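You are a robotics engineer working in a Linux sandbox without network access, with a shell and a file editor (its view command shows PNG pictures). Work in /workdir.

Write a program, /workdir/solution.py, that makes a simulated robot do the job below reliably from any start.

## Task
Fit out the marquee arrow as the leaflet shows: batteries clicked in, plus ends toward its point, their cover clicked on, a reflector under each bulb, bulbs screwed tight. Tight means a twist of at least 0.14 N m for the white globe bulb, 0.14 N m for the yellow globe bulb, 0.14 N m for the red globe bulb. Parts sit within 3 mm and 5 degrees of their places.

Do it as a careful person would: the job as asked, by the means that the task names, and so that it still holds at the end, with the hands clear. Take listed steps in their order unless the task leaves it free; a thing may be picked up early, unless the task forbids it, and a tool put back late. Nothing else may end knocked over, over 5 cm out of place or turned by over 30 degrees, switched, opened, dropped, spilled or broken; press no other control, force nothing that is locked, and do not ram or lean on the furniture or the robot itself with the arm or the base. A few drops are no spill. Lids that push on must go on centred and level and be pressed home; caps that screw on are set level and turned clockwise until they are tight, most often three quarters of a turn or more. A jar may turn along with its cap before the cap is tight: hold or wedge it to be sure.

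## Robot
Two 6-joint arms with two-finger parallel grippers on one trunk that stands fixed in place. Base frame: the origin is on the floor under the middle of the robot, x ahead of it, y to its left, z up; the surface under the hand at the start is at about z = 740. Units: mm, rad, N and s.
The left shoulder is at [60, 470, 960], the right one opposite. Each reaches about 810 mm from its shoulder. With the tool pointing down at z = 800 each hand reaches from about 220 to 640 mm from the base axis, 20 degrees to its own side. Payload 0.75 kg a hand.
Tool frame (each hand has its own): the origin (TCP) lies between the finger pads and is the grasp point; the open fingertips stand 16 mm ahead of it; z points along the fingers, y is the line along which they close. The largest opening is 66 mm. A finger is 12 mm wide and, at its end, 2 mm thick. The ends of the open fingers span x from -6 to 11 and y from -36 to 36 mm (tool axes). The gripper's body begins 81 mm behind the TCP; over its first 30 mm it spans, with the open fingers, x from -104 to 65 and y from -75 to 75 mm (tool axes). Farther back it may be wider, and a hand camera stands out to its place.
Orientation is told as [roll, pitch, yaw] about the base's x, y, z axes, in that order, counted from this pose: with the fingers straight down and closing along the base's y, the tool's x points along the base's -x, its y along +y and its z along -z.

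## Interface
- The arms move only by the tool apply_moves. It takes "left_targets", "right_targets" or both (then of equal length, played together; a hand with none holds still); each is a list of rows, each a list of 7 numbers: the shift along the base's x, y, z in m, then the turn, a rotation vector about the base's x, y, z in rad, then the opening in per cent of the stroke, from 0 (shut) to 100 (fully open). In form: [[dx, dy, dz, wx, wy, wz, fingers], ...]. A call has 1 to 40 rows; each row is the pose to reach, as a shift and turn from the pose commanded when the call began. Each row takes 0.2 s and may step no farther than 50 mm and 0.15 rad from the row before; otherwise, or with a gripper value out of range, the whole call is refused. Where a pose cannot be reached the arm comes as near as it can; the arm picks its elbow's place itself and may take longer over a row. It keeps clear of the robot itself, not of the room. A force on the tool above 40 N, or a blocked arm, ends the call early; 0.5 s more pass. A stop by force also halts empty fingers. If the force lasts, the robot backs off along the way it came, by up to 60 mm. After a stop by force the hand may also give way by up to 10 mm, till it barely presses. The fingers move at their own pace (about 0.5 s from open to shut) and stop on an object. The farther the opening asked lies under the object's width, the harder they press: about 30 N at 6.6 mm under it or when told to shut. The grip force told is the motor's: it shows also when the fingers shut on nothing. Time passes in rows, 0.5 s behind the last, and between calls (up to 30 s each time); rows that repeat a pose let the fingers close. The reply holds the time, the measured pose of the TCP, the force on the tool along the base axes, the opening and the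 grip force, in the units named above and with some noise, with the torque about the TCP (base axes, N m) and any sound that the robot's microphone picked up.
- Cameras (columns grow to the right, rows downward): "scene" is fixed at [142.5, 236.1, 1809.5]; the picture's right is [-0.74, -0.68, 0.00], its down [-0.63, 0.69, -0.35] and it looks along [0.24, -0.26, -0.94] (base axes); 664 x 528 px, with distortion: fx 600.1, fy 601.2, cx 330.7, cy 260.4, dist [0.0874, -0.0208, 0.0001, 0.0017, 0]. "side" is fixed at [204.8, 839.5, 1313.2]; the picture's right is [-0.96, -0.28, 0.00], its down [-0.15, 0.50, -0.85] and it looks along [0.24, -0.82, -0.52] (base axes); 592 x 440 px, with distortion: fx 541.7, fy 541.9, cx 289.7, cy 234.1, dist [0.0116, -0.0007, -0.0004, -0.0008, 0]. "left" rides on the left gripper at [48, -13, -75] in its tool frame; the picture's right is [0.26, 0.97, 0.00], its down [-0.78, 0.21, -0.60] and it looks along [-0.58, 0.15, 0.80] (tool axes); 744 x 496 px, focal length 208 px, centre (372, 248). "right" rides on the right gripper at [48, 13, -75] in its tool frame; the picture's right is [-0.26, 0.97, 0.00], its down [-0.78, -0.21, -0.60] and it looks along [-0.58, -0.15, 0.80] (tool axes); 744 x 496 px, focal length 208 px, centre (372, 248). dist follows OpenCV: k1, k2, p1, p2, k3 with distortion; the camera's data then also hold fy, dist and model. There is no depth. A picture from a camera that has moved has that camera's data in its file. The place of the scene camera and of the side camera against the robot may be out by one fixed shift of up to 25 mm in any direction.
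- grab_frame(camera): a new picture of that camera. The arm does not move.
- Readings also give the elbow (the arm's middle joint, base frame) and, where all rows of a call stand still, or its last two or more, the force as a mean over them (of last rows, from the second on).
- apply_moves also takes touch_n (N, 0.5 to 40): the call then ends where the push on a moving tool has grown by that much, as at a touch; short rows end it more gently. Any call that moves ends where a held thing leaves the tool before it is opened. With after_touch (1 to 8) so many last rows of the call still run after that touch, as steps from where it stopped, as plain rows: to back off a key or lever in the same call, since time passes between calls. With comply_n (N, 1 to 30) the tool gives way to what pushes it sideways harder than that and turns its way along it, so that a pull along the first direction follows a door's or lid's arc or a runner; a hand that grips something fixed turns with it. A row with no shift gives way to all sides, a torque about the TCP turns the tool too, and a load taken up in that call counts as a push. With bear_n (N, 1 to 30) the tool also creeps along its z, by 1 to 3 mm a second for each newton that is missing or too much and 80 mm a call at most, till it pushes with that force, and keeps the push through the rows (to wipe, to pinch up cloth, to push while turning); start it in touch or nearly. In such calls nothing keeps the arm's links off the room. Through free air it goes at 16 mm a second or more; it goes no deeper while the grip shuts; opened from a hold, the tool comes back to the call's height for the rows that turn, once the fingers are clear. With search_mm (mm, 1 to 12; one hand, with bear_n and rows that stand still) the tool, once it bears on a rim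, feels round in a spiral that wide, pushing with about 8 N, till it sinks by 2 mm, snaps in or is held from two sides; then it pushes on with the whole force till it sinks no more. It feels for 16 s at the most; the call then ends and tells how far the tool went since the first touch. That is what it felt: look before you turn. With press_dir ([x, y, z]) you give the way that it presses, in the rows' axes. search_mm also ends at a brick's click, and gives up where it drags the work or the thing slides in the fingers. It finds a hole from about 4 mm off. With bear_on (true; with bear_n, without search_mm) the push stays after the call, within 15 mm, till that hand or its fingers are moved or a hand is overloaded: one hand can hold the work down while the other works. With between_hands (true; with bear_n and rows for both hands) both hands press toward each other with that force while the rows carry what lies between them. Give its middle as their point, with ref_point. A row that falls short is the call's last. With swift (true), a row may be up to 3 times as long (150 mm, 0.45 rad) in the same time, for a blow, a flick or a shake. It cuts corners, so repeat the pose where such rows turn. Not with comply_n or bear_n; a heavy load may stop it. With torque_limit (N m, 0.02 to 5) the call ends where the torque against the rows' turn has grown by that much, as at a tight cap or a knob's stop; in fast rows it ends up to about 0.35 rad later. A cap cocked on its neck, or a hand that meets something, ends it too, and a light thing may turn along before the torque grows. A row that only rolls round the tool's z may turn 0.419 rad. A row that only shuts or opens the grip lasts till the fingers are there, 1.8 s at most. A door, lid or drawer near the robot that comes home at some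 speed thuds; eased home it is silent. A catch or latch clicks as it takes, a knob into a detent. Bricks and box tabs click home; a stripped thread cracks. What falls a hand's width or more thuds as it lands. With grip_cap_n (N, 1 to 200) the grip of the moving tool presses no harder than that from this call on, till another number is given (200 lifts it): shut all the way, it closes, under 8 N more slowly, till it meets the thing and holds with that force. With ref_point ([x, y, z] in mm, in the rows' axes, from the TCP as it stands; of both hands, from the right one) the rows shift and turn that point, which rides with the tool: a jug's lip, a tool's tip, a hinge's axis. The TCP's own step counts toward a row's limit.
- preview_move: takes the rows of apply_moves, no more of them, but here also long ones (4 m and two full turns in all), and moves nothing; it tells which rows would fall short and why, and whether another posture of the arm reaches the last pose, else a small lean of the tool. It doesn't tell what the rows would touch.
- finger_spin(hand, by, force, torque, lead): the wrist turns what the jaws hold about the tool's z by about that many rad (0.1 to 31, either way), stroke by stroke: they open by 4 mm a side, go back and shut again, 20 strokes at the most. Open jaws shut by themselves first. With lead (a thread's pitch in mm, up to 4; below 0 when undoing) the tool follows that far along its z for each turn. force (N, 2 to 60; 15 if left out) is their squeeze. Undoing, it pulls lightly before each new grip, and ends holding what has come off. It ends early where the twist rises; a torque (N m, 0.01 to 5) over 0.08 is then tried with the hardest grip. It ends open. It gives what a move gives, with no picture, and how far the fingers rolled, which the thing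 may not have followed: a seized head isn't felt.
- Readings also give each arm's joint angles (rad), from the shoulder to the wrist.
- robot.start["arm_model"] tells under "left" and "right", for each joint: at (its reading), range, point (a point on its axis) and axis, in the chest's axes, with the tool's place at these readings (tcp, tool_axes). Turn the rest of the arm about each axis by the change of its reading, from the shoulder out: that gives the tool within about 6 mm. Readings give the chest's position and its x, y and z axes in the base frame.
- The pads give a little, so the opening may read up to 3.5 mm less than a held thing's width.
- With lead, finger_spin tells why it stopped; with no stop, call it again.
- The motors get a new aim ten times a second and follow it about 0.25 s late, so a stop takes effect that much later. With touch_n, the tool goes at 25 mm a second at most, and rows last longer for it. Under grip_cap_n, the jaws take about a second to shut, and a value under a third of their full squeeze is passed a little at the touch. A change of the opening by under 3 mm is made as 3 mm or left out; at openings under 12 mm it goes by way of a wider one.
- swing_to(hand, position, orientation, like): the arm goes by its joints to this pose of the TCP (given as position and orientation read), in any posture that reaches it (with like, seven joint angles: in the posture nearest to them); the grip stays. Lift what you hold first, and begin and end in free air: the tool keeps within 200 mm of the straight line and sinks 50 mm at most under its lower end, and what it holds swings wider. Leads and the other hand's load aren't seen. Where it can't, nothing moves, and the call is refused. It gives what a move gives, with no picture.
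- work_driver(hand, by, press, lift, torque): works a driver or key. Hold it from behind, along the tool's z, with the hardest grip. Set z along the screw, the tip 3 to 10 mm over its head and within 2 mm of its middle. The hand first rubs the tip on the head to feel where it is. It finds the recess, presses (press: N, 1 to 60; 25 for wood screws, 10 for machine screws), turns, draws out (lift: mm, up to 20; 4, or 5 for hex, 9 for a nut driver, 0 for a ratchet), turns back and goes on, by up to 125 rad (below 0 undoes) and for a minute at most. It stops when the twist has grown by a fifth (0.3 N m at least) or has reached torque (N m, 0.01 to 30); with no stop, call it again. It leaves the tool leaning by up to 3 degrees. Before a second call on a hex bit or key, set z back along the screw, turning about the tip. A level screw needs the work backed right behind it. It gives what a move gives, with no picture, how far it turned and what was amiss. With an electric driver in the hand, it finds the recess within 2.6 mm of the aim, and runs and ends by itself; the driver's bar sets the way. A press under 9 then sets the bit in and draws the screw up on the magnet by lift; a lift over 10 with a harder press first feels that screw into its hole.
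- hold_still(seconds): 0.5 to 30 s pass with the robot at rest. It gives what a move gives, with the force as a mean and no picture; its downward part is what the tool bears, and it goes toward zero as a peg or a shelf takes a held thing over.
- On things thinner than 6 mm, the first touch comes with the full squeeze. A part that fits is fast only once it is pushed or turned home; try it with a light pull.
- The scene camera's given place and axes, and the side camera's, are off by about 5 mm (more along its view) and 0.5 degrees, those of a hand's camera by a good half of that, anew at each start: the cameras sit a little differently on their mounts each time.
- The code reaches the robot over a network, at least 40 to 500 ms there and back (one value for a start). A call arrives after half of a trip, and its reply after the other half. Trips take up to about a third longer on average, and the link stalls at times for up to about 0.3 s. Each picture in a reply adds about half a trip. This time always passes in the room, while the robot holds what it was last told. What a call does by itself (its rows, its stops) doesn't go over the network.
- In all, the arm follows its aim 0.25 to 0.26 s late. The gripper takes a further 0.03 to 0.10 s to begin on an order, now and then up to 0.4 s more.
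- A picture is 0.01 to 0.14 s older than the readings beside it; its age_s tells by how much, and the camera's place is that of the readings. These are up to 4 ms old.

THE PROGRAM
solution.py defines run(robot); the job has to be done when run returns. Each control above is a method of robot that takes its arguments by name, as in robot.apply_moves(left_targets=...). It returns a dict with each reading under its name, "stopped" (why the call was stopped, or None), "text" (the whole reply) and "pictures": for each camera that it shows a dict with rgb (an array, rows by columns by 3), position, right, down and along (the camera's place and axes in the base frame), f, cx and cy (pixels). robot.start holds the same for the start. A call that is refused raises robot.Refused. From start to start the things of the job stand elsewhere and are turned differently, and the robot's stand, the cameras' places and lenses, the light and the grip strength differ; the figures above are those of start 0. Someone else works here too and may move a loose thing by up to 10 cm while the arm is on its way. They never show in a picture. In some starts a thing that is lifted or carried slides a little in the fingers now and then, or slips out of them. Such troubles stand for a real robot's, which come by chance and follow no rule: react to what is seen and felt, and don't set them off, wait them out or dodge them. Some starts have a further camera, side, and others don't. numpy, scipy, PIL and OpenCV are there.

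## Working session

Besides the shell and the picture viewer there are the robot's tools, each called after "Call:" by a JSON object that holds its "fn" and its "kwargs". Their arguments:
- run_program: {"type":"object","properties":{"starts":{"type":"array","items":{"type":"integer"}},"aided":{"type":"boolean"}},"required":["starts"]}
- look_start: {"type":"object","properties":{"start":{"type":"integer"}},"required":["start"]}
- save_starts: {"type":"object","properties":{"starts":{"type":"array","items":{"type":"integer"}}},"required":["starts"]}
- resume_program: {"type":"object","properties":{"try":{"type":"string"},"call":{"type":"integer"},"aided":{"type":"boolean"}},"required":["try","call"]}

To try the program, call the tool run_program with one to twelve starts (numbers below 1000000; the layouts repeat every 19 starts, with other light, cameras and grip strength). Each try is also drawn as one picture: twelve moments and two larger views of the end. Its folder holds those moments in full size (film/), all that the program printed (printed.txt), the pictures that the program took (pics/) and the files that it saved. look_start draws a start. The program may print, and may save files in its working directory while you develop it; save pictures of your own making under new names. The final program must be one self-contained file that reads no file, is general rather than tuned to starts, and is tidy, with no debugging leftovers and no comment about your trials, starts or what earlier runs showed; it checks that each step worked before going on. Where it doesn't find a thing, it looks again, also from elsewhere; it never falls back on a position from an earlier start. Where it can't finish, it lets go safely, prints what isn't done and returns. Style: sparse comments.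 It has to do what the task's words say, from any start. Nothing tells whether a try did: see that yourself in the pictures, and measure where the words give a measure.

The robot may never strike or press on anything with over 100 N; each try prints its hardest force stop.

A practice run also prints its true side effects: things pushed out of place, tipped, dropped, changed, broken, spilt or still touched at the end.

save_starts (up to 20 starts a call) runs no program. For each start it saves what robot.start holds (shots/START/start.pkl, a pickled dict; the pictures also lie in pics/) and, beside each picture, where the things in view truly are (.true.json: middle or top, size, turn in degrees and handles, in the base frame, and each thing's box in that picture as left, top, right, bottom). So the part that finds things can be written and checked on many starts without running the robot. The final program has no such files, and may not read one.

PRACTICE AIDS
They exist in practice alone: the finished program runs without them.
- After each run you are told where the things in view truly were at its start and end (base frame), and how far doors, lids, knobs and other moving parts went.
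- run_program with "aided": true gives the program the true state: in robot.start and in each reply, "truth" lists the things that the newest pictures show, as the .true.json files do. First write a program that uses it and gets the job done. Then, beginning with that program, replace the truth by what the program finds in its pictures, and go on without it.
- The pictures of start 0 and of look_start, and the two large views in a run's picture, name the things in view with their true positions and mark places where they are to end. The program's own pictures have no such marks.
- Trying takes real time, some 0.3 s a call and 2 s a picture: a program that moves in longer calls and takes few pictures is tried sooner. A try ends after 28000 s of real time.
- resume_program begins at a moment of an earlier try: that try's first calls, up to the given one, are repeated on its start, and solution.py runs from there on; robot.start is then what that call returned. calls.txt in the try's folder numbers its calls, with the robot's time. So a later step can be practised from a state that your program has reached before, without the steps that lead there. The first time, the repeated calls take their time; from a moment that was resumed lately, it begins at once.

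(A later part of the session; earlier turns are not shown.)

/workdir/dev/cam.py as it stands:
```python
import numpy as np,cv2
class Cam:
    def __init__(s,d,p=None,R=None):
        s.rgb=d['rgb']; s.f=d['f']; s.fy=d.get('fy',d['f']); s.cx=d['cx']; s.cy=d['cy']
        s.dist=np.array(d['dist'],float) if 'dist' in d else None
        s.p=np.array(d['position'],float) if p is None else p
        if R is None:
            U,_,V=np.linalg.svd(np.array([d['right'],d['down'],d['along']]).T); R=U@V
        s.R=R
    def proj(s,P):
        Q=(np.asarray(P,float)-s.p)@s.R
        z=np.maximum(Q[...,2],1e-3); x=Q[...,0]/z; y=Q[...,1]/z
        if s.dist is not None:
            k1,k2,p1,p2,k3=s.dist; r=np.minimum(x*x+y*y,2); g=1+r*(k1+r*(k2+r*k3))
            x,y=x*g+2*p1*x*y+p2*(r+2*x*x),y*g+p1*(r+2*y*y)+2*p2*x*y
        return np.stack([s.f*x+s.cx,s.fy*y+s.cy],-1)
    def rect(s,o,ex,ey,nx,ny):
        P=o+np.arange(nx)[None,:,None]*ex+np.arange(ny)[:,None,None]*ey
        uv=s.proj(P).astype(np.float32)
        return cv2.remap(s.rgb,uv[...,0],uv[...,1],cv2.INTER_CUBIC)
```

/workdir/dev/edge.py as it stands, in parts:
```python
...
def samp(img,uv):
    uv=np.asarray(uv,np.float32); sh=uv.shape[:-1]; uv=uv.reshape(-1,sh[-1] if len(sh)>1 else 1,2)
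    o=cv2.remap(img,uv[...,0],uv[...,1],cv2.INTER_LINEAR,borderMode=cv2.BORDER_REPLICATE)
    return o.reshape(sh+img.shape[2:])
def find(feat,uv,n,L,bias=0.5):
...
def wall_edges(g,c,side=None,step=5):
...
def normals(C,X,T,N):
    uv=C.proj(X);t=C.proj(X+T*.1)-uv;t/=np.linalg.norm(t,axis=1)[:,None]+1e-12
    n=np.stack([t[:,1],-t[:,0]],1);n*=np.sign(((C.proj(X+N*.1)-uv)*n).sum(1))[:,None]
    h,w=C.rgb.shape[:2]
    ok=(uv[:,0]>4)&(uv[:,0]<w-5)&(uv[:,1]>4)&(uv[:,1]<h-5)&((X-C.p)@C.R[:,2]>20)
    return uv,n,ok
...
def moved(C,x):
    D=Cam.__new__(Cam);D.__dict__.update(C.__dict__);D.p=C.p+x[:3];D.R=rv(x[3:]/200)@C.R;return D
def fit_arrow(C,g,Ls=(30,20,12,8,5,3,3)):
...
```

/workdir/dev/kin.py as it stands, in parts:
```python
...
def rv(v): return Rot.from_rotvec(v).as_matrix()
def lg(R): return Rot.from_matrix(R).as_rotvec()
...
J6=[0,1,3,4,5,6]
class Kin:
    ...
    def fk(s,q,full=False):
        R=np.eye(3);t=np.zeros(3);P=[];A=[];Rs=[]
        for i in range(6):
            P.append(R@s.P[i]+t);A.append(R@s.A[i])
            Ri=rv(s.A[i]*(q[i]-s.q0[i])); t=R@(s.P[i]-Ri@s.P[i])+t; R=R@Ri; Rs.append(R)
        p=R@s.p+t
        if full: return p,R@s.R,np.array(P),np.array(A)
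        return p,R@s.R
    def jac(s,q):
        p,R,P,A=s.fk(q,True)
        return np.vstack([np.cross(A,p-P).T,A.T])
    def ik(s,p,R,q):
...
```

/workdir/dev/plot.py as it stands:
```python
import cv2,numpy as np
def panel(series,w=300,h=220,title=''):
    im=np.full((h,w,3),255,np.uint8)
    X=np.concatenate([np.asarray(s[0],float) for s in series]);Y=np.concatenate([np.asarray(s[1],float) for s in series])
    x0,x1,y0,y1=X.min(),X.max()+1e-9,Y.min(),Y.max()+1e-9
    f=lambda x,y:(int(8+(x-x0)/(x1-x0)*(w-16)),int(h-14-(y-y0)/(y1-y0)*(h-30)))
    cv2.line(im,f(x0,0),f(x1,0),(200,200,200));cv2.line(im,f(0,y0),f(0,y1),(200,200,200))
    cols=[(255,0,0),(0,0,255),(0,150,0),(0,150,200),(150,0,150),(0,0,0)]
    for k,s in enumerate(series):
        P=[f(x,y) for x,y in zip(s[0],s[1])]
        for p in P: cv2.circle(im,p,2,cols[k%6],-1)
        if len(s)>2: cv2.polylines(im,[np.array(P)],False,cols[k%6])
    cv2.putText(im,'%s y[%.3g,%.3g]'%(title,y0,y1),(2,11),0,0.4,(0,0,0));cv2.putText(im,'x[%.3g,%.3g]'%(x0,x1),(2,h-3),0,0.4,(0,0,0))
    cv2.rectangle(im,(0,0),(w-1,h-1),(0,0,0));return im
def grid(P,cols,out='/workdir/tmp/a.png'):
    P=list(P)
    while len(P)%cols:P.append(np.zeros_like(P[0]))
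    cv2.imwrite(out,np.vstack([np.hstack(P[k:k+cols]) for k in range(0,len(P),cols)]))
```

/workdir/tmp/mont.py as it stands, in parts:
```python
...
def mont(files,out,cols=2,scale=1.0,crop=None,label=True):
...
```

```bash
cd /workdir/dev; cat > an5.py <<'E'
import pickle,sys
from edge import *
from plot import *
np.set_printoptions(linewidth=200,suppress=True,precision=2)
fits=pickle.load(open('fits2.pkl','rb'))
g={'ut': -190.0, 'uh': 15.21, 'up': 190.0, 'ws': 46.93, 'wh': 114.75, 't': 2.7, 'H': 19.86, 'hf': 3.33}
MP={'left':np.array([48.2,-12.8,-75.]),'right':np.array([48.2,12.8,-75.])}
def MR(h):
    s=1 if h=='left' else -1
    z=np.array([-.5765,.1527*s,.8027]);x=np.array([.256*s,.9667,0]);x-=z*(x@z)/(z@z);x/=np.linalg.norm(x);z/=np.linalg.norm(z)
    return np.array([x,np.cross(z,x),z]).T
data={}
for F in fits:
    D=F['C'];X=wall_edges(g,None,F['S'])[0][F['idx']]
    f=lambda x:((moved(D,x).proj(X)-F['m'])*F['n']).sum(1)
    r=f(np.zeros(6));k=abs(r)<.6
    J=np.array([(f(np.eye(6)[i]*1e-3)-r)/1e-3 for i in range(6)]).T[k]
    cov=np.linalg.inv(J.T@J+1e-6*np.eye(6))*0.5**2
    if k.sum()<60 or np.sqrt(np.diag(cov)).max()>1.5: continue
    h=F['h'];K=Kin(F['start'],h);Ra,pa=F['Ra'],F['pa'];C0=F['C0']
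    Rt=Ra@C0.R@MR(h).T;pt=Ra@C0.p+pa-Rt@MP[h]
    q=K.ik(pt,Rt,np.array(F['r'][h+'_joint angles'])[J6])[0]
    B=np.kron(np.eye(2),Ra)
    data.setdefault((F['run'],h),[]).append(dict(K=K,q=q,p=Ra@D.p+pa,R=Ra@D.R,cov=B@cov@B.T,pa=pa,r=F['r'],w=F['w']))
def grav(K,q):
    p,R,P,A=K.fk(q,True)
    pts=[(P[1]+P[2])/2,(P[2]+P[4])/2,P[4]+(p-P[4])*.4-R[:,0]*10];ms=[.8,.6,.8];last=[1,3,5]
    return np.array([sum(m*9.81e-3*np.cross(c-P[j],[0,0,-1])@A[j] for c,m,l in zip(pts,ms,last) if j<=l) for j in range(6)])
if __name__=='__main__':
  P=[]
  for key,L in data.items():
    h=key[1];K=L[0]['K']
    for d in L: d['tau']=grav(K,d['q'])
    def res(x,raw=False):
        o=[]
        for d in L:
            p,R=K.fk(d['q']+x[:6]/1000+np.r_[0,x[15:19],0]*d['tau']/1000);pc=p+R@(MP[h]+x[6:9]);Rc=R@rv(x[9:12]/1000)@MR(h)
            Z=rv([0,0,x[14]/1000]);e=np.r_[Z@(d['p']-d['pa'])+d['pa']+[x[12],x[13],0]-pc,200*lg(Z@d['R']@Rc.T)]
            if raw:
                J=K.jac(d['q']);J[:3]+=np.cross(J[3:].T,pc-p).T;J[3:]*=200
                o.append(np.r_[e,1000*np.linalg.solve(J,e)])
            else: o.append(np.linalg.solve(np.linalg.cholesky(d['cov']+np.eye(6)*.3**2),e))
        return np.array(o) if raw else np.r_[np.ravel(o),x[6:9]/3,x[9:12]/5,x[12:14]/.4,x[14]/5]
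    r=least_squares(res,np.zeros(19),loss='soft_l1');x=r.x;e=res(x,True)
    print(key,len(L),'off',x[:6],'mount',x[6:12],'arrow',x[12:15],'comp',x[15:]);print('   ',e.std(0))
    for j in range(6): P.append(panel([([d['tau'][j] if j else d['q'][0] for d in L],e[:,6+j])],260,200,f'j{j}'))
  grid(P,6)
E
time python3 an5.py
```

```text
('003_start0', 'left') 35 off [-14.88   9.69  -2.5   32.79  26.92 -77.81] mount [-0.1  -1.31 -1.73 -2.32 -2.7   0.17] arrow [-2.26  0.88  3.12] comp [-0.65 -1.03  4.01 -4.43]
    [  7.58   2.35   6.18   1.22   9.96   0.99  16.94  52.39 103.67  40.39  88.96  33.63]
('003_start0', 'right') 33 off [-20.78  -1.82   3.86  50.32  -2.96  19.42] mount [-2.57  1.54  4.71 -1.65 -2.33 -0.25] arrow [-0.12 -0.02 -7.04] comp [-0.14  1.32  2.28  2.04]
    [ 3.34  5.38  3.33  4.04  5.76  1.23 20.14  7.81 11.52 52.99 16.13 44.58]
('003_start13', 'left') 28 off [  5.62   7.61  -5.22  10.7  -23.9   33.89] mount [-2.41 -0.63  0.41  3.73 -0.98  0.15] arrow [  1.04  -3.41 -11.66] comp [-0.53 -0.69  5.46 -2.64]
    [ 0.89  7.12  1.47  1.83  0.42  1.23 11.73 18.48 39.01 11.   27.93 20.17]
('003_start13', 'right') 35 off [ 10.32  16.13 -11.63 -35.08  27.7   50.77] mount [-1.97  1.36  2.85  4.39  0.21 -0.23] arrow [-2.86 -0.35 -3.81] comp [-0.66 -0.13  3.61  5.08]
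    [ 3.27  3.81  3.99  1.78  4.8   1.38 12.14 15.85 38.33 34.62 39.34 35.71]
real	0m9.817s
user	0m9.910s
sys	0m0.104s
```

View /workdir/tmp/a.png

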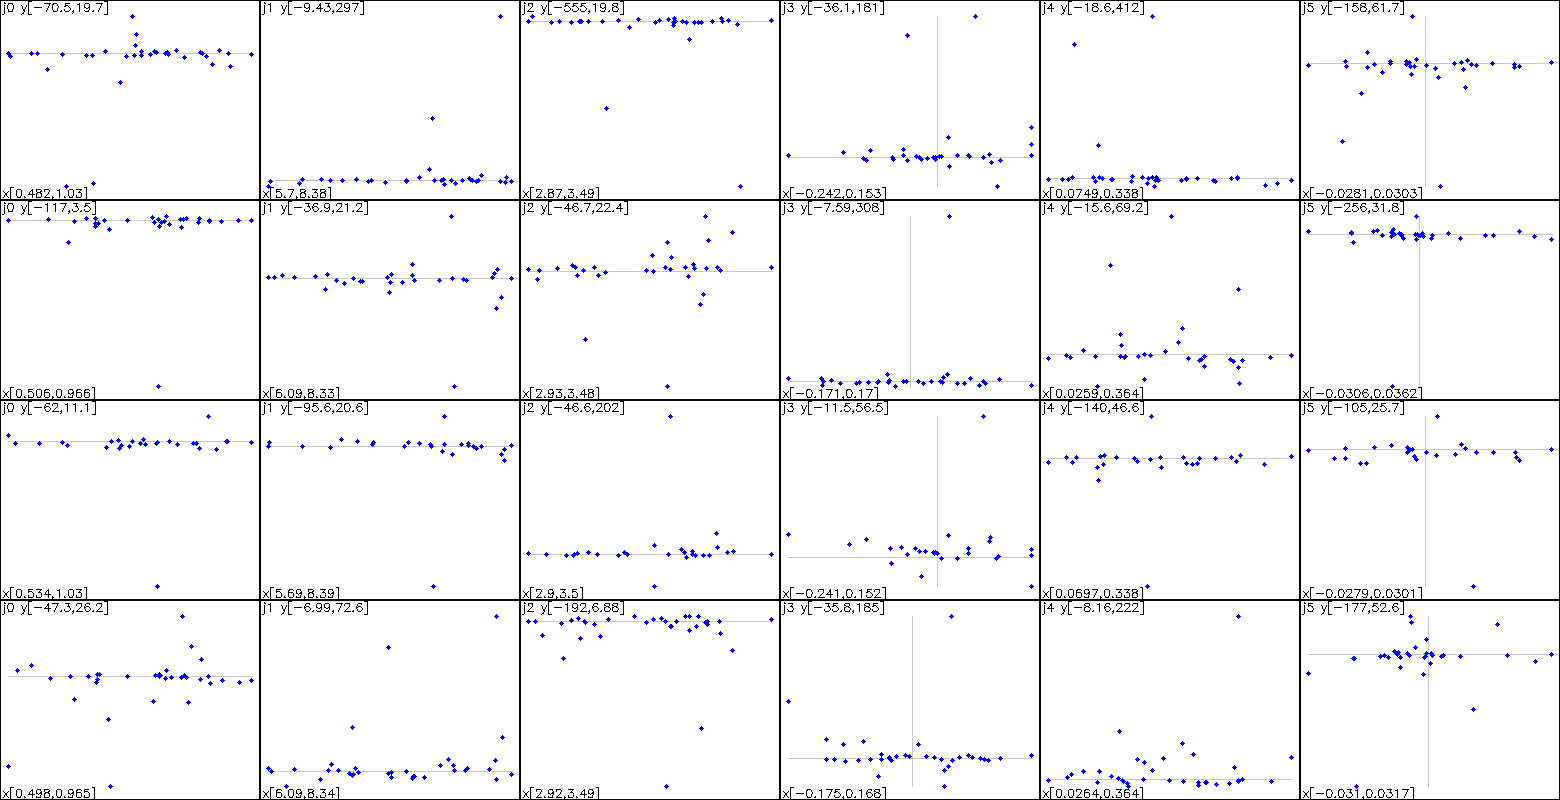

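```bash
cd /workdir/dev; cat > an6.py <<'E'
from an5 import *
P=[];OUT={}
for key,L0 in data.items():
    h=key[1];K=L0[0]['K'];FF=[F for F in fits if (F['run'],F['h'])==key]
    L=L0;x=np.zeros(19)
    def model(x,d):
        p,R=K.fk(d['q']+x[:6]/1000+np.r_[0,x[15:19],0]*d['tau']/1000);return p+R@(MP[h]+x[6:9]),R@rv(x[9:12]/1000)@MR(h)
    def res(x,raw=False):
        o=[]
        for d in L:
            pc,Rc=model(x,d)
            Z=rv([0,0,x[14]/1000]);e=np.r_[Z@(d['p']-d['pa'])+d['pa']+[x[12],x[13],0]-pc,200*lg(Z@d['R']@Rc.T)]
            if raw:
                J=K.jac(d['q']);J[:3]+=np.cross(J[3:].T,pc-K.fk(d['q'])[0]).T;J[3:]*=200
                o.append(np.r_[e,1000*np.linalg.solve(J,e)])
            else: o.append(np.linalg.solve(np.linalg.cholesky(d['cov']+np.eye(6)*.3**2),e))
        return np.array(o) if raw else np.r_[np.ravel(o),x[6:9]/3,x[9:12]/5,x[12:14]/.4,x[14]/5]
    for it in range(2):
        for d in L: d['tau']=grav(K,d['q'])
        x=least_squares(res,x,loss='cauchy' if it else 'soft_l1').x
        if it: break
        L=[];qp=None
        for F in FF:
            Ra,pa,C0=F['Ra'],F['pa'],F['C0']
            Rt=Ra@C0.R@MR(h).T;pt=Ra@C0.p+pa-Rt@MP[h]
            q=K.ik(pt,Rt,np.array(F['r'][h+'_joint angles'])[J6])[0];d=dict(q=q,tau=grav(K,q),pa=pa,r=F['r'],dq=q-(q if qp is None else qp),w=F['w']);qp=q
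            pc,Rc=model(x,d);Z=rv([0,0,x[14]/1000])
            C=moved(F['C'],np.zeros(6));C.p=Ra.T@Z.T@(pc-pa-[x[12],x[13],0]);C.R=Ra.T@Z.T@Rc
            G=fit_arrow(C,g,(6,4,3,2))
            if G is None: continue
            D=G['C'];X=wall_edges(g,None,G['S'])[0][G['idx']]
            f=lambda x:((moved(D,x).proj(X)-G['m'])*G['n']).sum(1)
            r=f(np.zeros(6));k=abs(r)<.5
            J=np.array([(f(np.eye(6)[i]*1e-3)-r)/1e-3 for i in range(6)]).T[k]
            cov=np.linalg.inv(J.T@J+1e-6*np.eye(6))*0.5**2;B=np.kron(np.eye(2),Ra)
            if k.sum()<60 or np.sqrt(np.diag(cov)).max()>1.0: continue
            d.update(p=Ra@D.p+pa,R=Ra@D.R,cov=B@cov@B.T,C=D);L.append(d)
    e=res(x,True);OUT[key]=(L,x)
    print(key,len(L),'off',x[:6],'mount',x[6:12],'arrow',x[12:15],'comp',x[15:]);print('   ',e.std(0))
    for j in range(6):
        s=np.array([d['dq'][j]>0 for d in L]);t=np.array([d['tau'][j] if j else d['q'][0] for d in L])
        P.append(panel([(t[s],e[s,6+j]),(t[~s],e[~s,6+j])],260,200,f'j{j}'))
grid(P,6)
pickle.dump(OUT,open('poses.pkl','wb'))
E
time python3 an6.py
```

```text
('003_start0', 'left') 31 off [-13.36   6.36   0.36  32.35  26.13 -78.91] mount [-0.25 -1.41 -1.44 -1.84 -2.1   0.16] arrow [-3.25  0.05  0.32] comp [-0.41 -1.37  1.9  -2.3 ]
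    [0.34 0.36 0.86 0.32 0.48 0.24 1.14 1.83 3.88 3.07 4.8  3.1 ]
('003_start0', 'right') 31 off [-20.77  -1.79   3.51  49.93  -2.91  19.58] mount [-2.47  1.62  5.01 -1.46 -2.68 -0.22] arrow [-0.12 -0.07 -7.11] comp [-0.19  1.39  1.83  3.78]
    [0.6  0.55 0.54 0.35 0.63 0.2  2.13 2.35 5.35 4.64 5.08 4.83]
('003_start13', 'left') 28 off [  7.55   7.52  -2.09  10.45 -23.84  32.82] mount [-2.44 -0.61  0.35  3.82  0.27  0.13] arrow [  0.04  -4.67 -14.65] comp [-0.32 -2.51  0.56  1.58]
    [0.49 0.39 1.01 0.49 0.42 0.24 1.48 2.45 5.51 3.76 5.17 4.06]
('003_start13', 'right') 32 off [ 12.12  14.85 -16.28 -35.12  26.68  51.8 ] mount [-2.04  1.26  3.41  4.65  0.35 -0.19] arrow [-3.96  0.   -3.28] comp [-0.93  2.64  6.57  3.54]
    [0.35 0.42 0.38 0.22 0.45 0.19 1.06 3.32 6.98 2.22 5.74 2.63]
real	0m17.440s
user	0m17.430s
sys	0m0.208s
```

View /workdir/tmp/a.png

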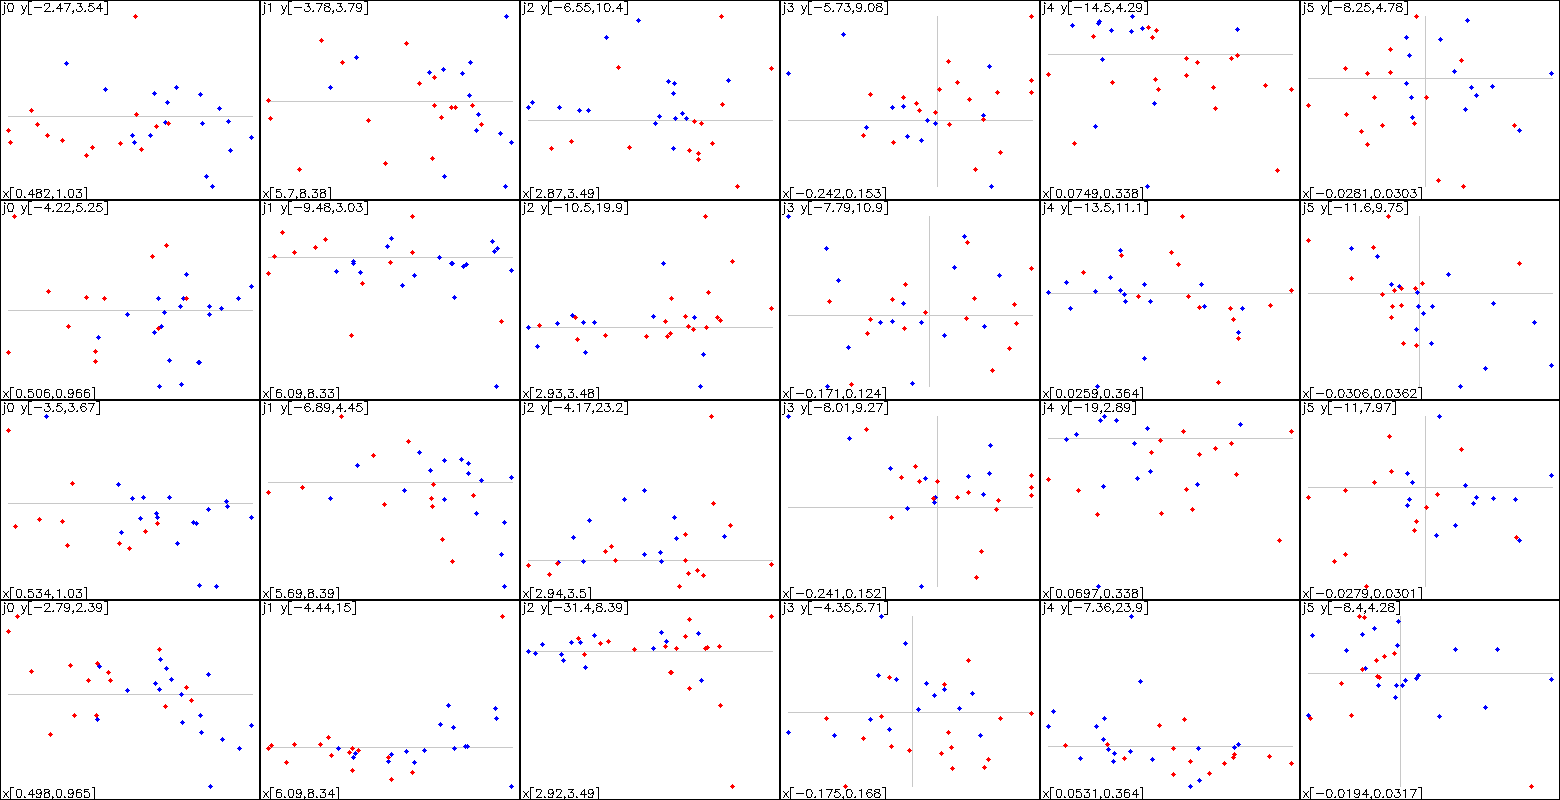

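```bash
cd /workdir/dev; cat > an7.py <<'E'
import pickle,sys,cv2,numpy as np
sys.path.insert(0,'../tmp');from mont import mont
D=pickle.load(open(f'/workdir/runs/003_start0/log.pkl','rb'))
out=[]
for w in (100,30):
    L=[e for e in D['log'] if 'pics' in e and e['h']=='left' and e['w']==w]
    print([e['r']['left_width'] for e in L])
    I=np.array([e['pics']['left']['rgb'] for e in L]).astype(float)
    im=np.percentile(I,85,axis=0)
    im=(255*(im/255)**0.5).astype(np.uint8)[150:,:,::-1]
    im=cv2.resize(im,None,fx=2,fy=2,interpolation=cv2.INTER_CUBIC)
    for x in range(0,744,50): cv2.line(im,(2*x,0),(2*x,2000),(0,255,255),1);cv2.putText(im,str(x),(2*x+2,12),0,.45,(0,0,255))
    for y in range(150,496,50): cv2.line(im,(0,2*(y-150)),(2000,2*(y-150)),(0,255,255),1);cv2.putText(im,str(y),(2,2*(y-150)-2),0,.45,(0,0,255))
    out.append(im)
mont(out,'../tmp/a.png',1)
print([(e['w'],e['r']['left_width']) for e in D['log'] if e['h']=='left'][:14])
E
python3 an7.py
```

```text
[66.0, 66.0, 66.0, 66.0, 66.0, 66.0, 66.0, 66.0, 66.0, 65.8, 65.8, 65.8, 66.0, 66.0, 66.0, 66.0, 66.0, 66.0]
[20.0, 20.0, 20.0, 19.8, 20.0, 20.0]
[(100, 66.0), (100, 66.0), (100, 66.0), (60, 40.0), (30, 20.0), (0, 0.0), (100, 66.0), (100, 66.0), (100, 66.0), (60, 40.0), (30, 20.0), (0, 0.0), (100, 66.0), (100, 66.0)]
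```

View /workdir/tmp/a.png

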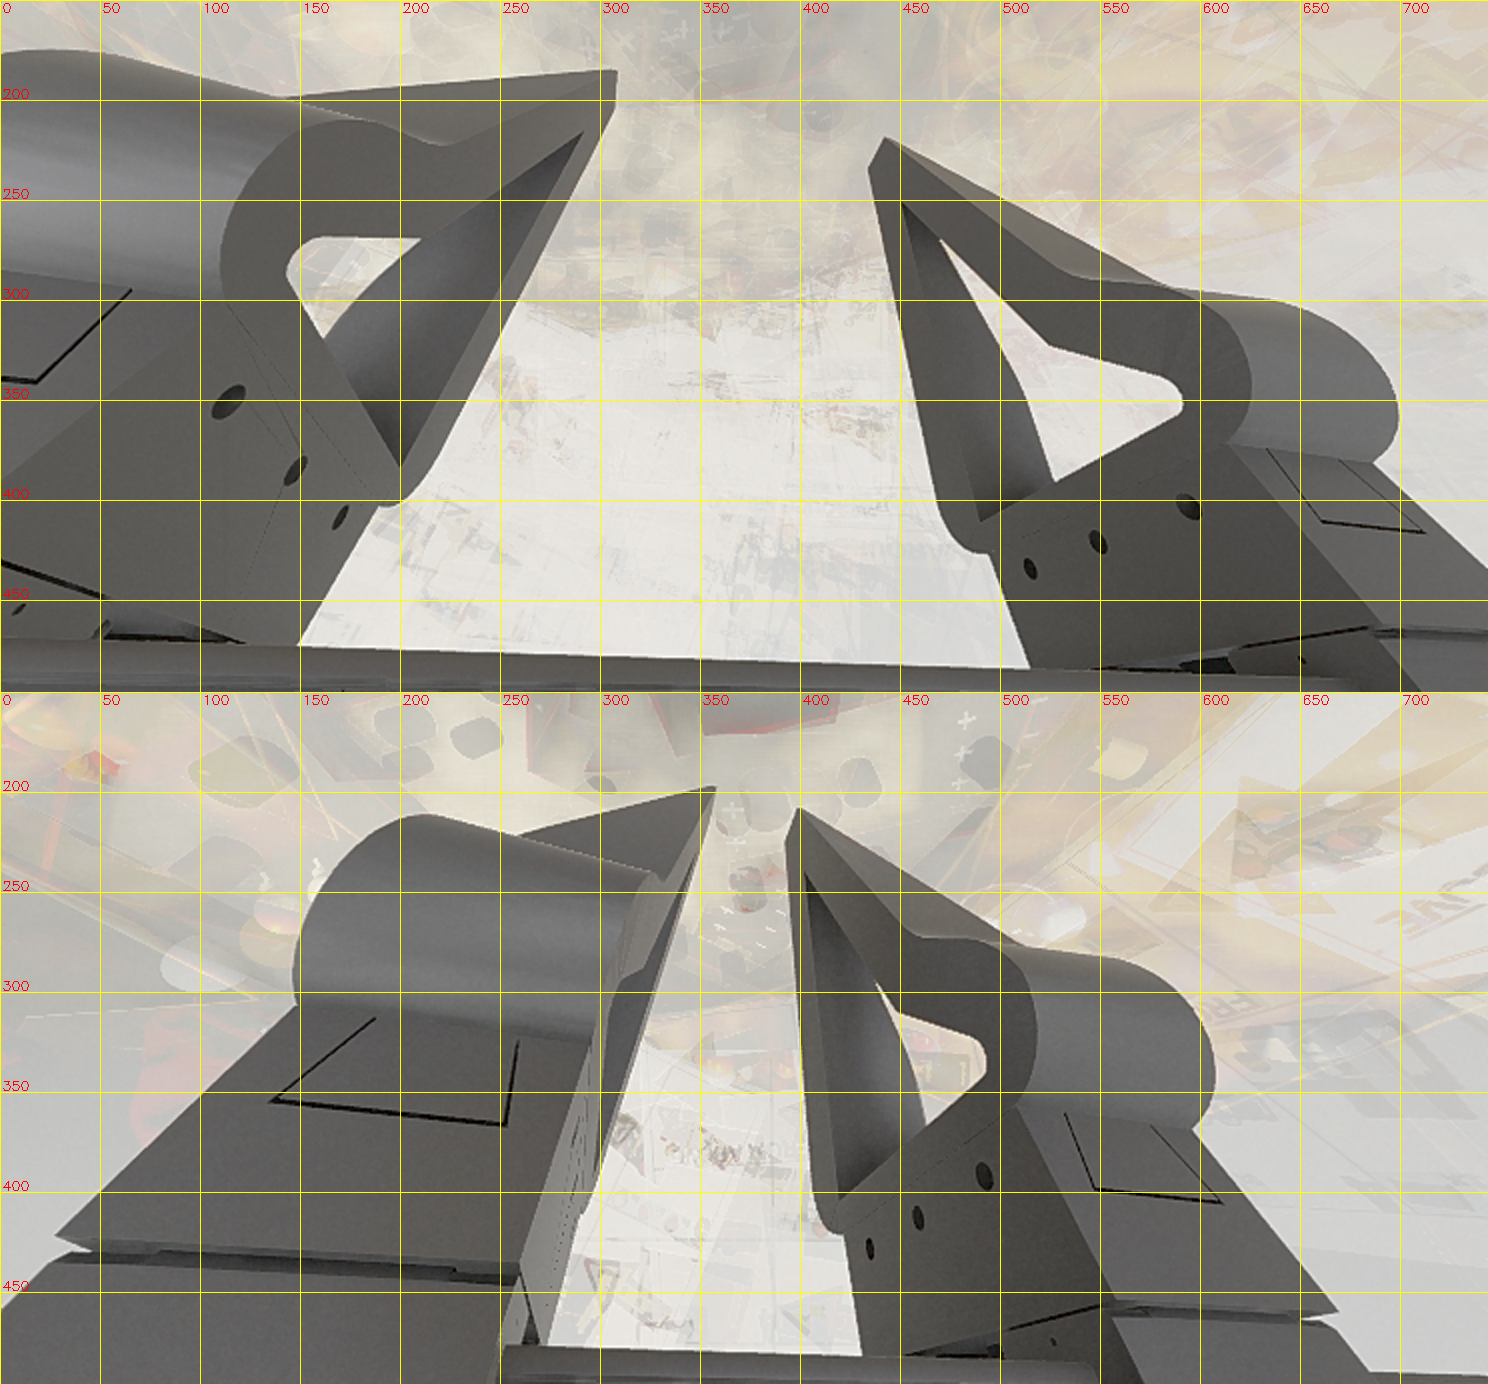

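```bash
cd /workdir/dev; cat > an8.py <<'E'
from edge import *
import pickle
np.set_printoptions(linewidth=200,suppress=True,precision=2)
MP={'left':np.array([48.2,-12.8,-75.]),'right':np.array([48.2,12.8,-75.])}
def MR(h):
    s=1 if h=='left' else -1
    z=np.array([-.5765,.1527*s,.8027]);x=np.array([.256*s,.9667,0]);x-=z*(x@z)/(z@z);x/=np.linalg.norm(x);z/=np.linalg.norm(z)
    return np.array([x,np.cross(z,x),z]).T
if __name__=='__main__':
  C=Cam(dict(rgb=None,f=208.2,cx=371.5,cy=248,position=0),MP['left']+[-.25,-1.41,-1.44],rv(np.array([-1.84,-2.1,.16])/1000)@MR('left'))
  obs=dict(A=[(33,442,218.5),(10,399.5,207.5),(-33,308,185),(-10,357,197)],B=[(33,434,235),(10,392.5,224),(-33,308,205)],
  C=[(33,451,251),(10,403,239),(-33,292,215)],D=[(33,490,410),(10,419,403),(-33,200,383)],E=[(33,494,426),(10,422,421),(-33,190,403)],
  E2=[(33,469,402),(10,407,400),(-33,218,378)],
  F=[(33,613,372),(10,508,357),(-33,112,300),(-10,297,322)],G=[(33,686,381),(10,596,369),(-10,149,306)],H=[(33,535,287),(10,460,272),(-33,222,223)],
  hole=[(33,594,403),(10,492,392),(-33,114,351)],hole3=[(33,515,434),(10,435,428),(-33,170,408)],K=[(10,669,459),(-10,28,422)],K2=[(33,684,463),(10,552,456),(-10,259,438)],
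  Hi=[(33,524,322),(10,448,309)],Hj=[(33,591,351),(10,493,338),(-33,143,286)])
  for k,L in obs.items():
    f=lambda P:np.concatenate([C.proj([P[0],np.sign(w)*(abs(w)+P[1]),P[2]])-[u,v] for w,u,v in L])
    r=least_squares(f,[0,0,-20]);print(k,r.x,abs(r.fun).max().round(1))
E
python3 an8.py
```

```text
A [ 7.78  0.58 17.13] 0.3
B [-0.46 -0.77 13.82] 0.7
C [ 2.58  1.62 -2.84] 0.6
D [-17.02   6.93 -55.48] 0.6
E [-18.25   7.25 -59.12] 1.4
E2 [-25.73   6.79 -51.35] 2.7
F [ 18.91   7.86 -58.88] 3.3
G [ 18.67  26.84 -58.88] 1.1
H [ 18.56   6.26 -37.93] 1.8
hole [ 11.41   8.15 -61.87] 0.6
hole3 [-11.8    7.56 -61.98] 0.6
K [ 18.4   27.06 -70.93] 1.9
K2 [ 17.56   8.08 -70.97] 0.7
Hi [  9.69   6.43 -42.75] 0.1
Hj [ 17.63   7.8  -55.04] 2.7
```

```bash
cd /workdir/dev; cat > an9.py <<'E'
from edge import *
import pickle,sys
sys.path.insert(0,'../tmp');from mont import mont
O=pickle.load(open('poses.pkl','rb'))
V=[d['C'] for k,(L,x) in O.items() if k[1]=='left' for d in L]
def vis(C,c):
    uv=C.proj(c+np.array([[a,b,0] for a in(-38,0,38) for b in (-38,0,38) if a or b]))
    return (uv.min(0)>0).all() and uv[:,0].max()<744 and uv[:,1].max()<496 and (samp(C.rgb,uv).max(1)>60).mean()>.99
c=np.array([-139,0,4.])
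W=[C for C in V if vis(C,c)]
W.sort(key=lambda C:(c-C.p)@C.R[:,2]*np.linalg.norm(c-C.p))
out=[]
for C in W[:6]:
    k=1/7
    im=C.rect(np.array([-139-42,42,6.]),np.array([k,0,0]),np.array([0,-k,0]),84*7,84*7)[...,::-1]
    im=(255*(im/255.)**.55).astype(np.uint8).copy()
    for t in range(-40,41,10):
        cv2.line(im,((42+t)*7,0),((42+t)*7,12),(0,255,255));cv2.line(im,(0,(42+t)*7),(12,(42+t)*7),(0,255,255))
    cv2.putText(im,str(C.p.round(1)),(15,30),0,.5,(0,255,255));out.append(im);print(C.p.round(1))
mont(out,'../tmp/a.png',3)
pickle.dump(W,open('W.pkl','wb'))
E
python3 an9.py
```

```text
[-150.3  -63.3  146.7]
[-151.1 -170.2  147.3]
[-303.7  -48.9  170.1]
[-189.6    0.4  214.2]
[-186.4 -135.5  185.7]
[-215.   -67.9  204.9]
```

View /workdir/tmp/a.png

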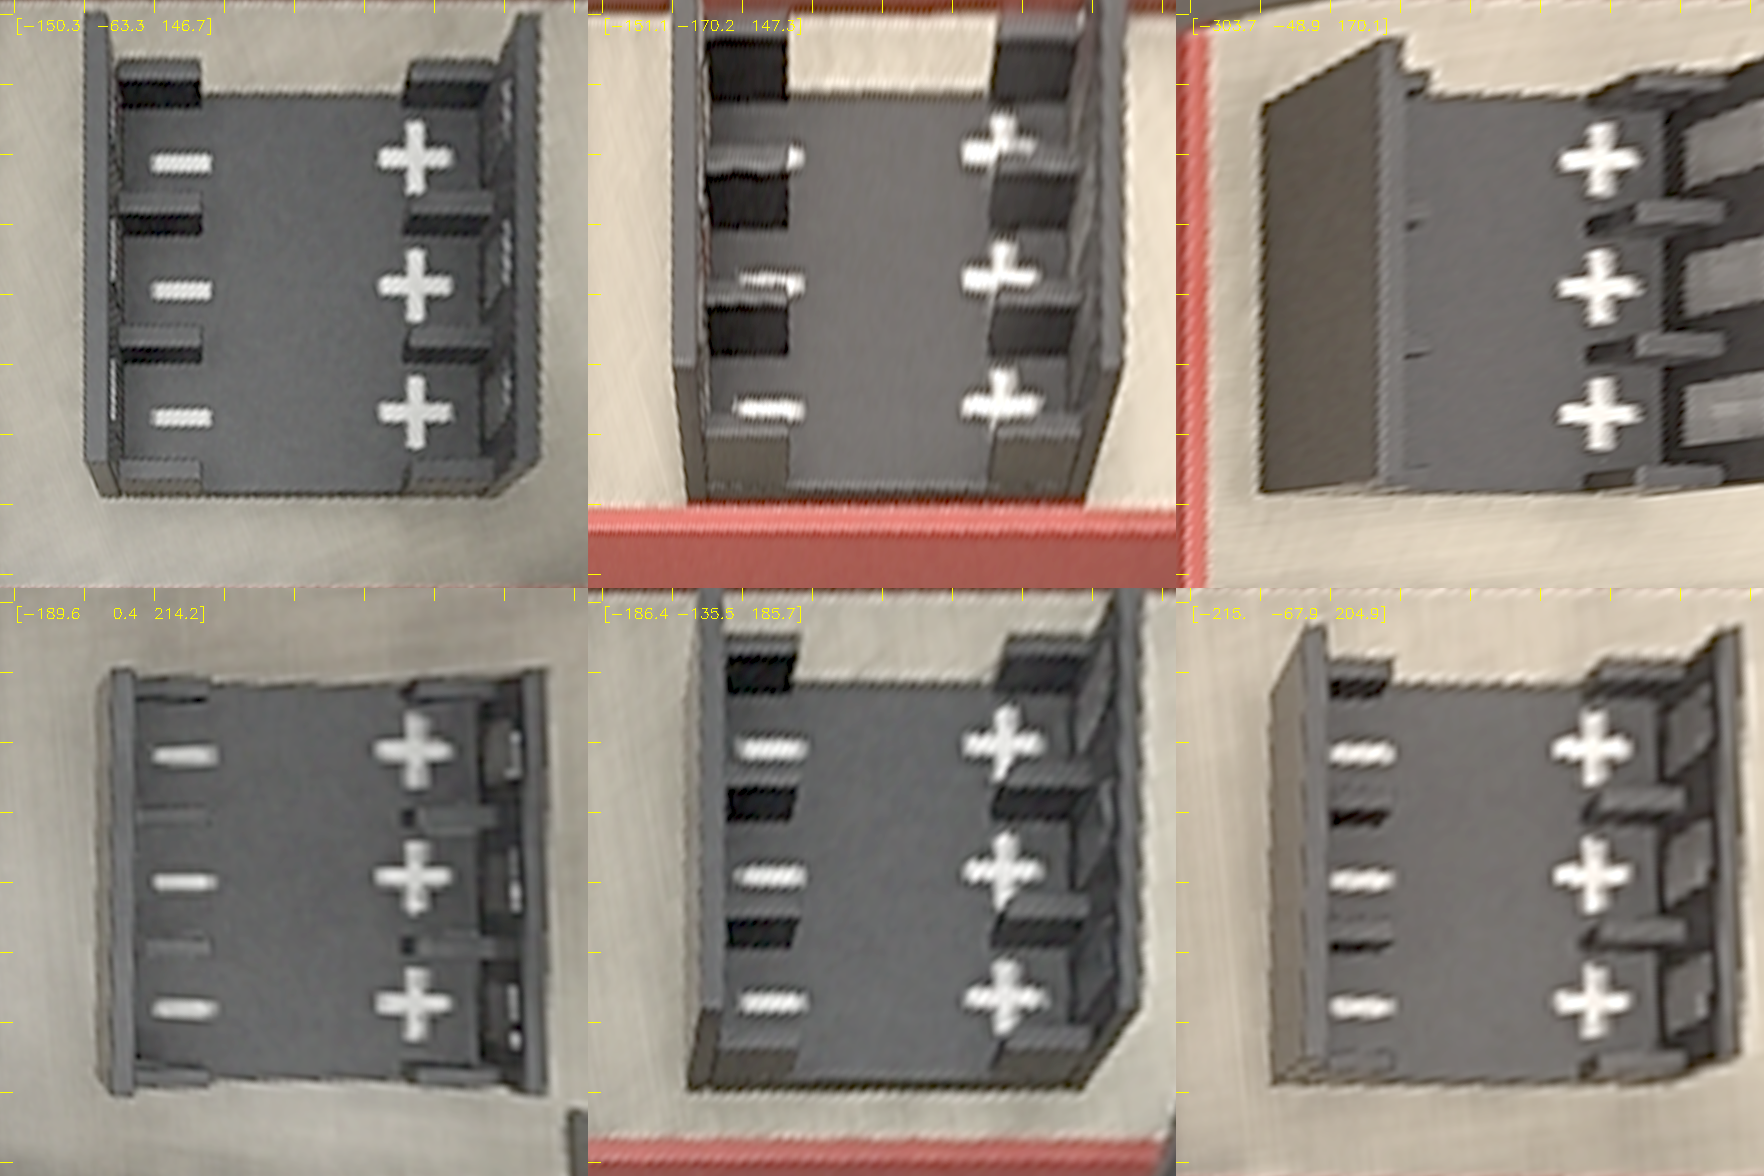

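```bash
cd /workdir/dev; cat > an10.py <<'E'
from edge import *
from an8 import MP,MR
import pickle,sys
sys.path.insert(0,'../tmp');from mont import mont
np.set_printoptions(linewidth=200,suppress=True,precision=2)
O=pickle.load(open('poses.pkl','rb'))
V=[d['C'] for k,(L,x) in O.items() for d in L]
def cyl(c,x):
    u,v,r,h=x;a0=np.arctan2(c[1]-v,c[0]-u);b=np.arccos(min(1,r/np.hypot(c[0]-u,c[1]-v)))
    X=[];T=[];N=[]
    for a,z in [(a0+b*t,3.3) for t in np.linspace(-.8,.8,8)]+[(a0+np.pi+(np.pi-b)*t,h) for t in np.linspace(-.9,.9,10)]:
        n=np.array([np.cos(a),np.sin(a),0]);X.append([u,v,z]+r*n);T.append([-n[1],n[0],0]);N.append(n)
    for s in(-1,1):
        for z in np.linspace(6,h-2,5):
            a=a0+s*b;n=np.array([np.cos(a),np.sin(a),0]);X.append([u,v,z]+r*n);T.append([0,0,1]);N.append(n)
    return np.array(X),np.array(T),np.array(N)
for s in [(-68,0),(4,0),(60,46),(60,-46),(116,0)]:
    x=np.array([*s,10,24.])
    for L in (8,5,3,2):
        M=[]
        for C in V:
            X,T,N=cyl(C.p,x);uv,n,ok=normals(C,X,T,N)
            if not ok.all() or np.linalg.norm(X[0]-C.p)>260: continue
            o,st=find(-C.rgb[...,1].astype(np.float32),uv,n,L);k=st>25
            if k.mean()>.7: M.append((C,k,(uv+o[:,None]*n)[k],n[k]))
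        r=least_squares(lambda x:np.concatenate([((C.proj(cyl(C.p,x)[0][k])-m)*n).sum(1) for C,k,m,n in M]),x,loss='cauchy',f_scale=L/6);x=r.x
    print(x,len(M),np.median(abs(r.fun)))
# fingers
sets=[]
for run in ['003_start0','003_start13']:
    D=pickle.load(open(f'/workdir/runs/{run}/log.pkl','rb'))
    for h in ('left','right'):
        ims=[]
        for w,ww in((100,66),(60,40),(30,20)):
            I=np.array([e['pics'][h]['rgb'][...,1] for e in D['log'] if 'pics' in e and e['h']==h and e['w']==w]);ims.append((ww,np.percentile(I,80,axis=0).astype(np.float32)))
        sets.append((h,ims,O[(run,h)][1][6:12]))
for i in range(1,19):
    if i==13: continue
    s=pickle.load(open(f'../shots/{i}/start.pkl','rb'))
    for h in('left','right'): sets.append((h,[(66,s['pictures'][h]['rgb'][...,1].astype(np.float32))],None))
pickle.dump(sets,open('fsets.pkl','wb'))
E
time python3 an10.py
cat > an11.py <<'E'
from edge import *
from an8 import MP,MR
import pickle,sys
sys.path.insert(0,'../tmp');from mont import mont
np.set_printoptions(linewidth=200,suppress=True,precision=2)
sets=pickle.load(open('fsets.pkl','rb'))
LN=np.array([[[-1.5,-0.5,12],[-23.5,6.3,-46]],[[8.3,2.0,15],[16,15,-17]],[[7,0,16],[0.5,0,16]],[[-18.3,7.4,-61],[-18.3,7.6,-70]],[[18.7,26.9,-60],[18.5,27,-66]]],float)
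OUTN=np.array([[-1,0,0],[1,1,0],[0,0,1],[-1,0,0],[1,1,0.]]);CN=[14,12,4,6,4]
def pts(LN,w):
    X=[];T=[];N=[]
    for s in(1,-1):
        for (a,b),n,c in zip(LN,OUTN,CN):
            f=np.linspace(0,1,c)[:,None];m=np.array([1,s,1])
            X.append((a+f*(b-a)+[0,w/2,0])*m);T.append(np.tile((b-a)*m/np.linalg.norm(b-a),(c,1)));N.append(np.tile(n*m,(c,1)))
    return np.vstack(X),np.vstack(T),np.vstack(N)
def cam(h,x): return Cam(dict(rgb=np.zeros((496,744)),f=208.2,cx=371.5,cy=248,position=0),MP[h]+x[:3],rv(x[3:]/1000)@MR(h))
xs=[np.zeros(6) if k is None else k.copy() for h,_,k in sets]
def meas(i,L):
    h,ims,k=sets[i];M=[]
    for w,im in ims:
        X,T,N=pts(LN,w);uv,n,ok=normals(cam(h,xs[i]),X,T,N);o,st=find(-im,uv,n,L);m=uv+o[:,None]*n
        ok&=(st>8)&(samp(im,m-2.5*n)<90)&(samp(im,m+2.5*n)>60);M.append((w,ok,m[ok],n[ok]))
    return M
def res(i,x,LN,M):
    h,ims,k=sets[i];C=cam(h,x)
    pr=x/np.array([3,3,3,5,5,5]) if k is None else (x-k)/np.array([.3,.3,3,1,1,4])
    return np.concatenate([((C.proj(pts(LN,w)[0][ok])-m)*n).sum(1)/.5 for w,ok,m,n in M]+[pr])
LN0=LN.copy()
for it in range(7):
    H=np.eye(30)/9;b=(LN-LN0).ravel()/9;R=[]
    for i in range(len(sets)):
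        if i>=4 and it<2: continue
        for L in ((20,12,6,3) if it in(0,2,3) else (4,)):
            M=meas(i,L);xs[i]=least_squares(lambda x:res(i,x,LN,M),xs[i],loss='cauchy',f_scale=L/3).x
        x=xs[i];r=res(i,x,LN,M);w=1/(1+(r/(4 if it<2 else 1))**2);w[-6:]=1;R+=list(r[:-6]*.5)
        Jx=np.array([(res(i,x+e*1e-3,LN,M)-r)/1e-3 for e in np.eye(6)]).T
        Jg=np.array([(res(i,x,LN+e.reshape(5,2,3)*1e-3,M)-r)/1e-3 for e in np.eye(30)]).T
        A=np.linalg.inv(Jx.T@(w[:,None]*Jx));B=Jg.T@(w[:,None]*Jx)
        H+=Jg.T@(w[:,None]*Jg)-B@A@B.T;b+=Jg.T@(w*r)-B@A@(Jx.T@(w*r))
    LN=LN-np.linalg.solve(H,b).reshape(5,2,3);print(np.median(np.abs(R)))
print(LN.round(2).tolist());xs=np.array(xs);print(xs[:4]);print(xs[4:].mean(0),xs[4:].std(0))
out=[]
for i,j in((0,0),(1,2),(6,0),(9,0)):
    h,ims,k=sets[i];w,im=ims[j];im=cv2.cvtColor(im.astype(np.uint8),cv2.COLOR_GRAY2BGR)
    for p in cam(h,xs[i]).proj(pts(LN,w)[0]): cv2.circle(im,(int(round(p[0])),int(round(p[1]))),1,(0,0,255),-1)
    out.append(im[150:])
mont(out,'../tmp/a.png',2)
E
time python3 an11.py
```

```text
[-67.93  -0.01   9.39  21.71] 50 0.14969420338022826
[ 2.18 -0.04  9.36 21.76] 57 0.13985740897918342
[56.25 44.87  9.26 21.61] 29 0.13375258091103234
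[ 56.14 -45.01   9.37  21.74] 51 0.15032403970424296
[112.2   -0.05   9.33  21.85] 24 0.1543171393397351
0.4419899849392668
0.08091059423296518
0.07114457446638989
0.0672961784626584
0.06954896448754389
0.0692848744909122
0.06897998675764028
[[[-2.8, 0.33, 12.55], [-23.94, 6.14, -45.87]], [[8.1, 2.52, 15.19], [14.56, 16.15, -16.82]], [[7.0, 0.12, 15.86], [0.52, -0.01, 15.6]], [[-19.12, 7.75, -60.96], [-19.16, 7.74, -69.96]], [[18.63, 27.05, -60.08], [18.54, 27.14, -66.04]]]
[[-0.21 -1.44 -2.28 -3.57 -1.08  1.52]
 [-2.36  1.67  4.16 -1.01 -4.6   0.67]
 [-2.36 -0.58 -0.63  2.16  0.41  0.99]
 [-1.99  1.36  2.03  5.19  0.85  0.48]]
[-0.65  0.32  0.11 -0.18 -0.1  -0.48] [2.38 1.84 3.01 3.16 2.9  3.75]
real	0m6.410s
user	0m5.938s
sys	0m0.325s

real	0m12.278s
user	0m12.219s
sys	0m0.088s
```

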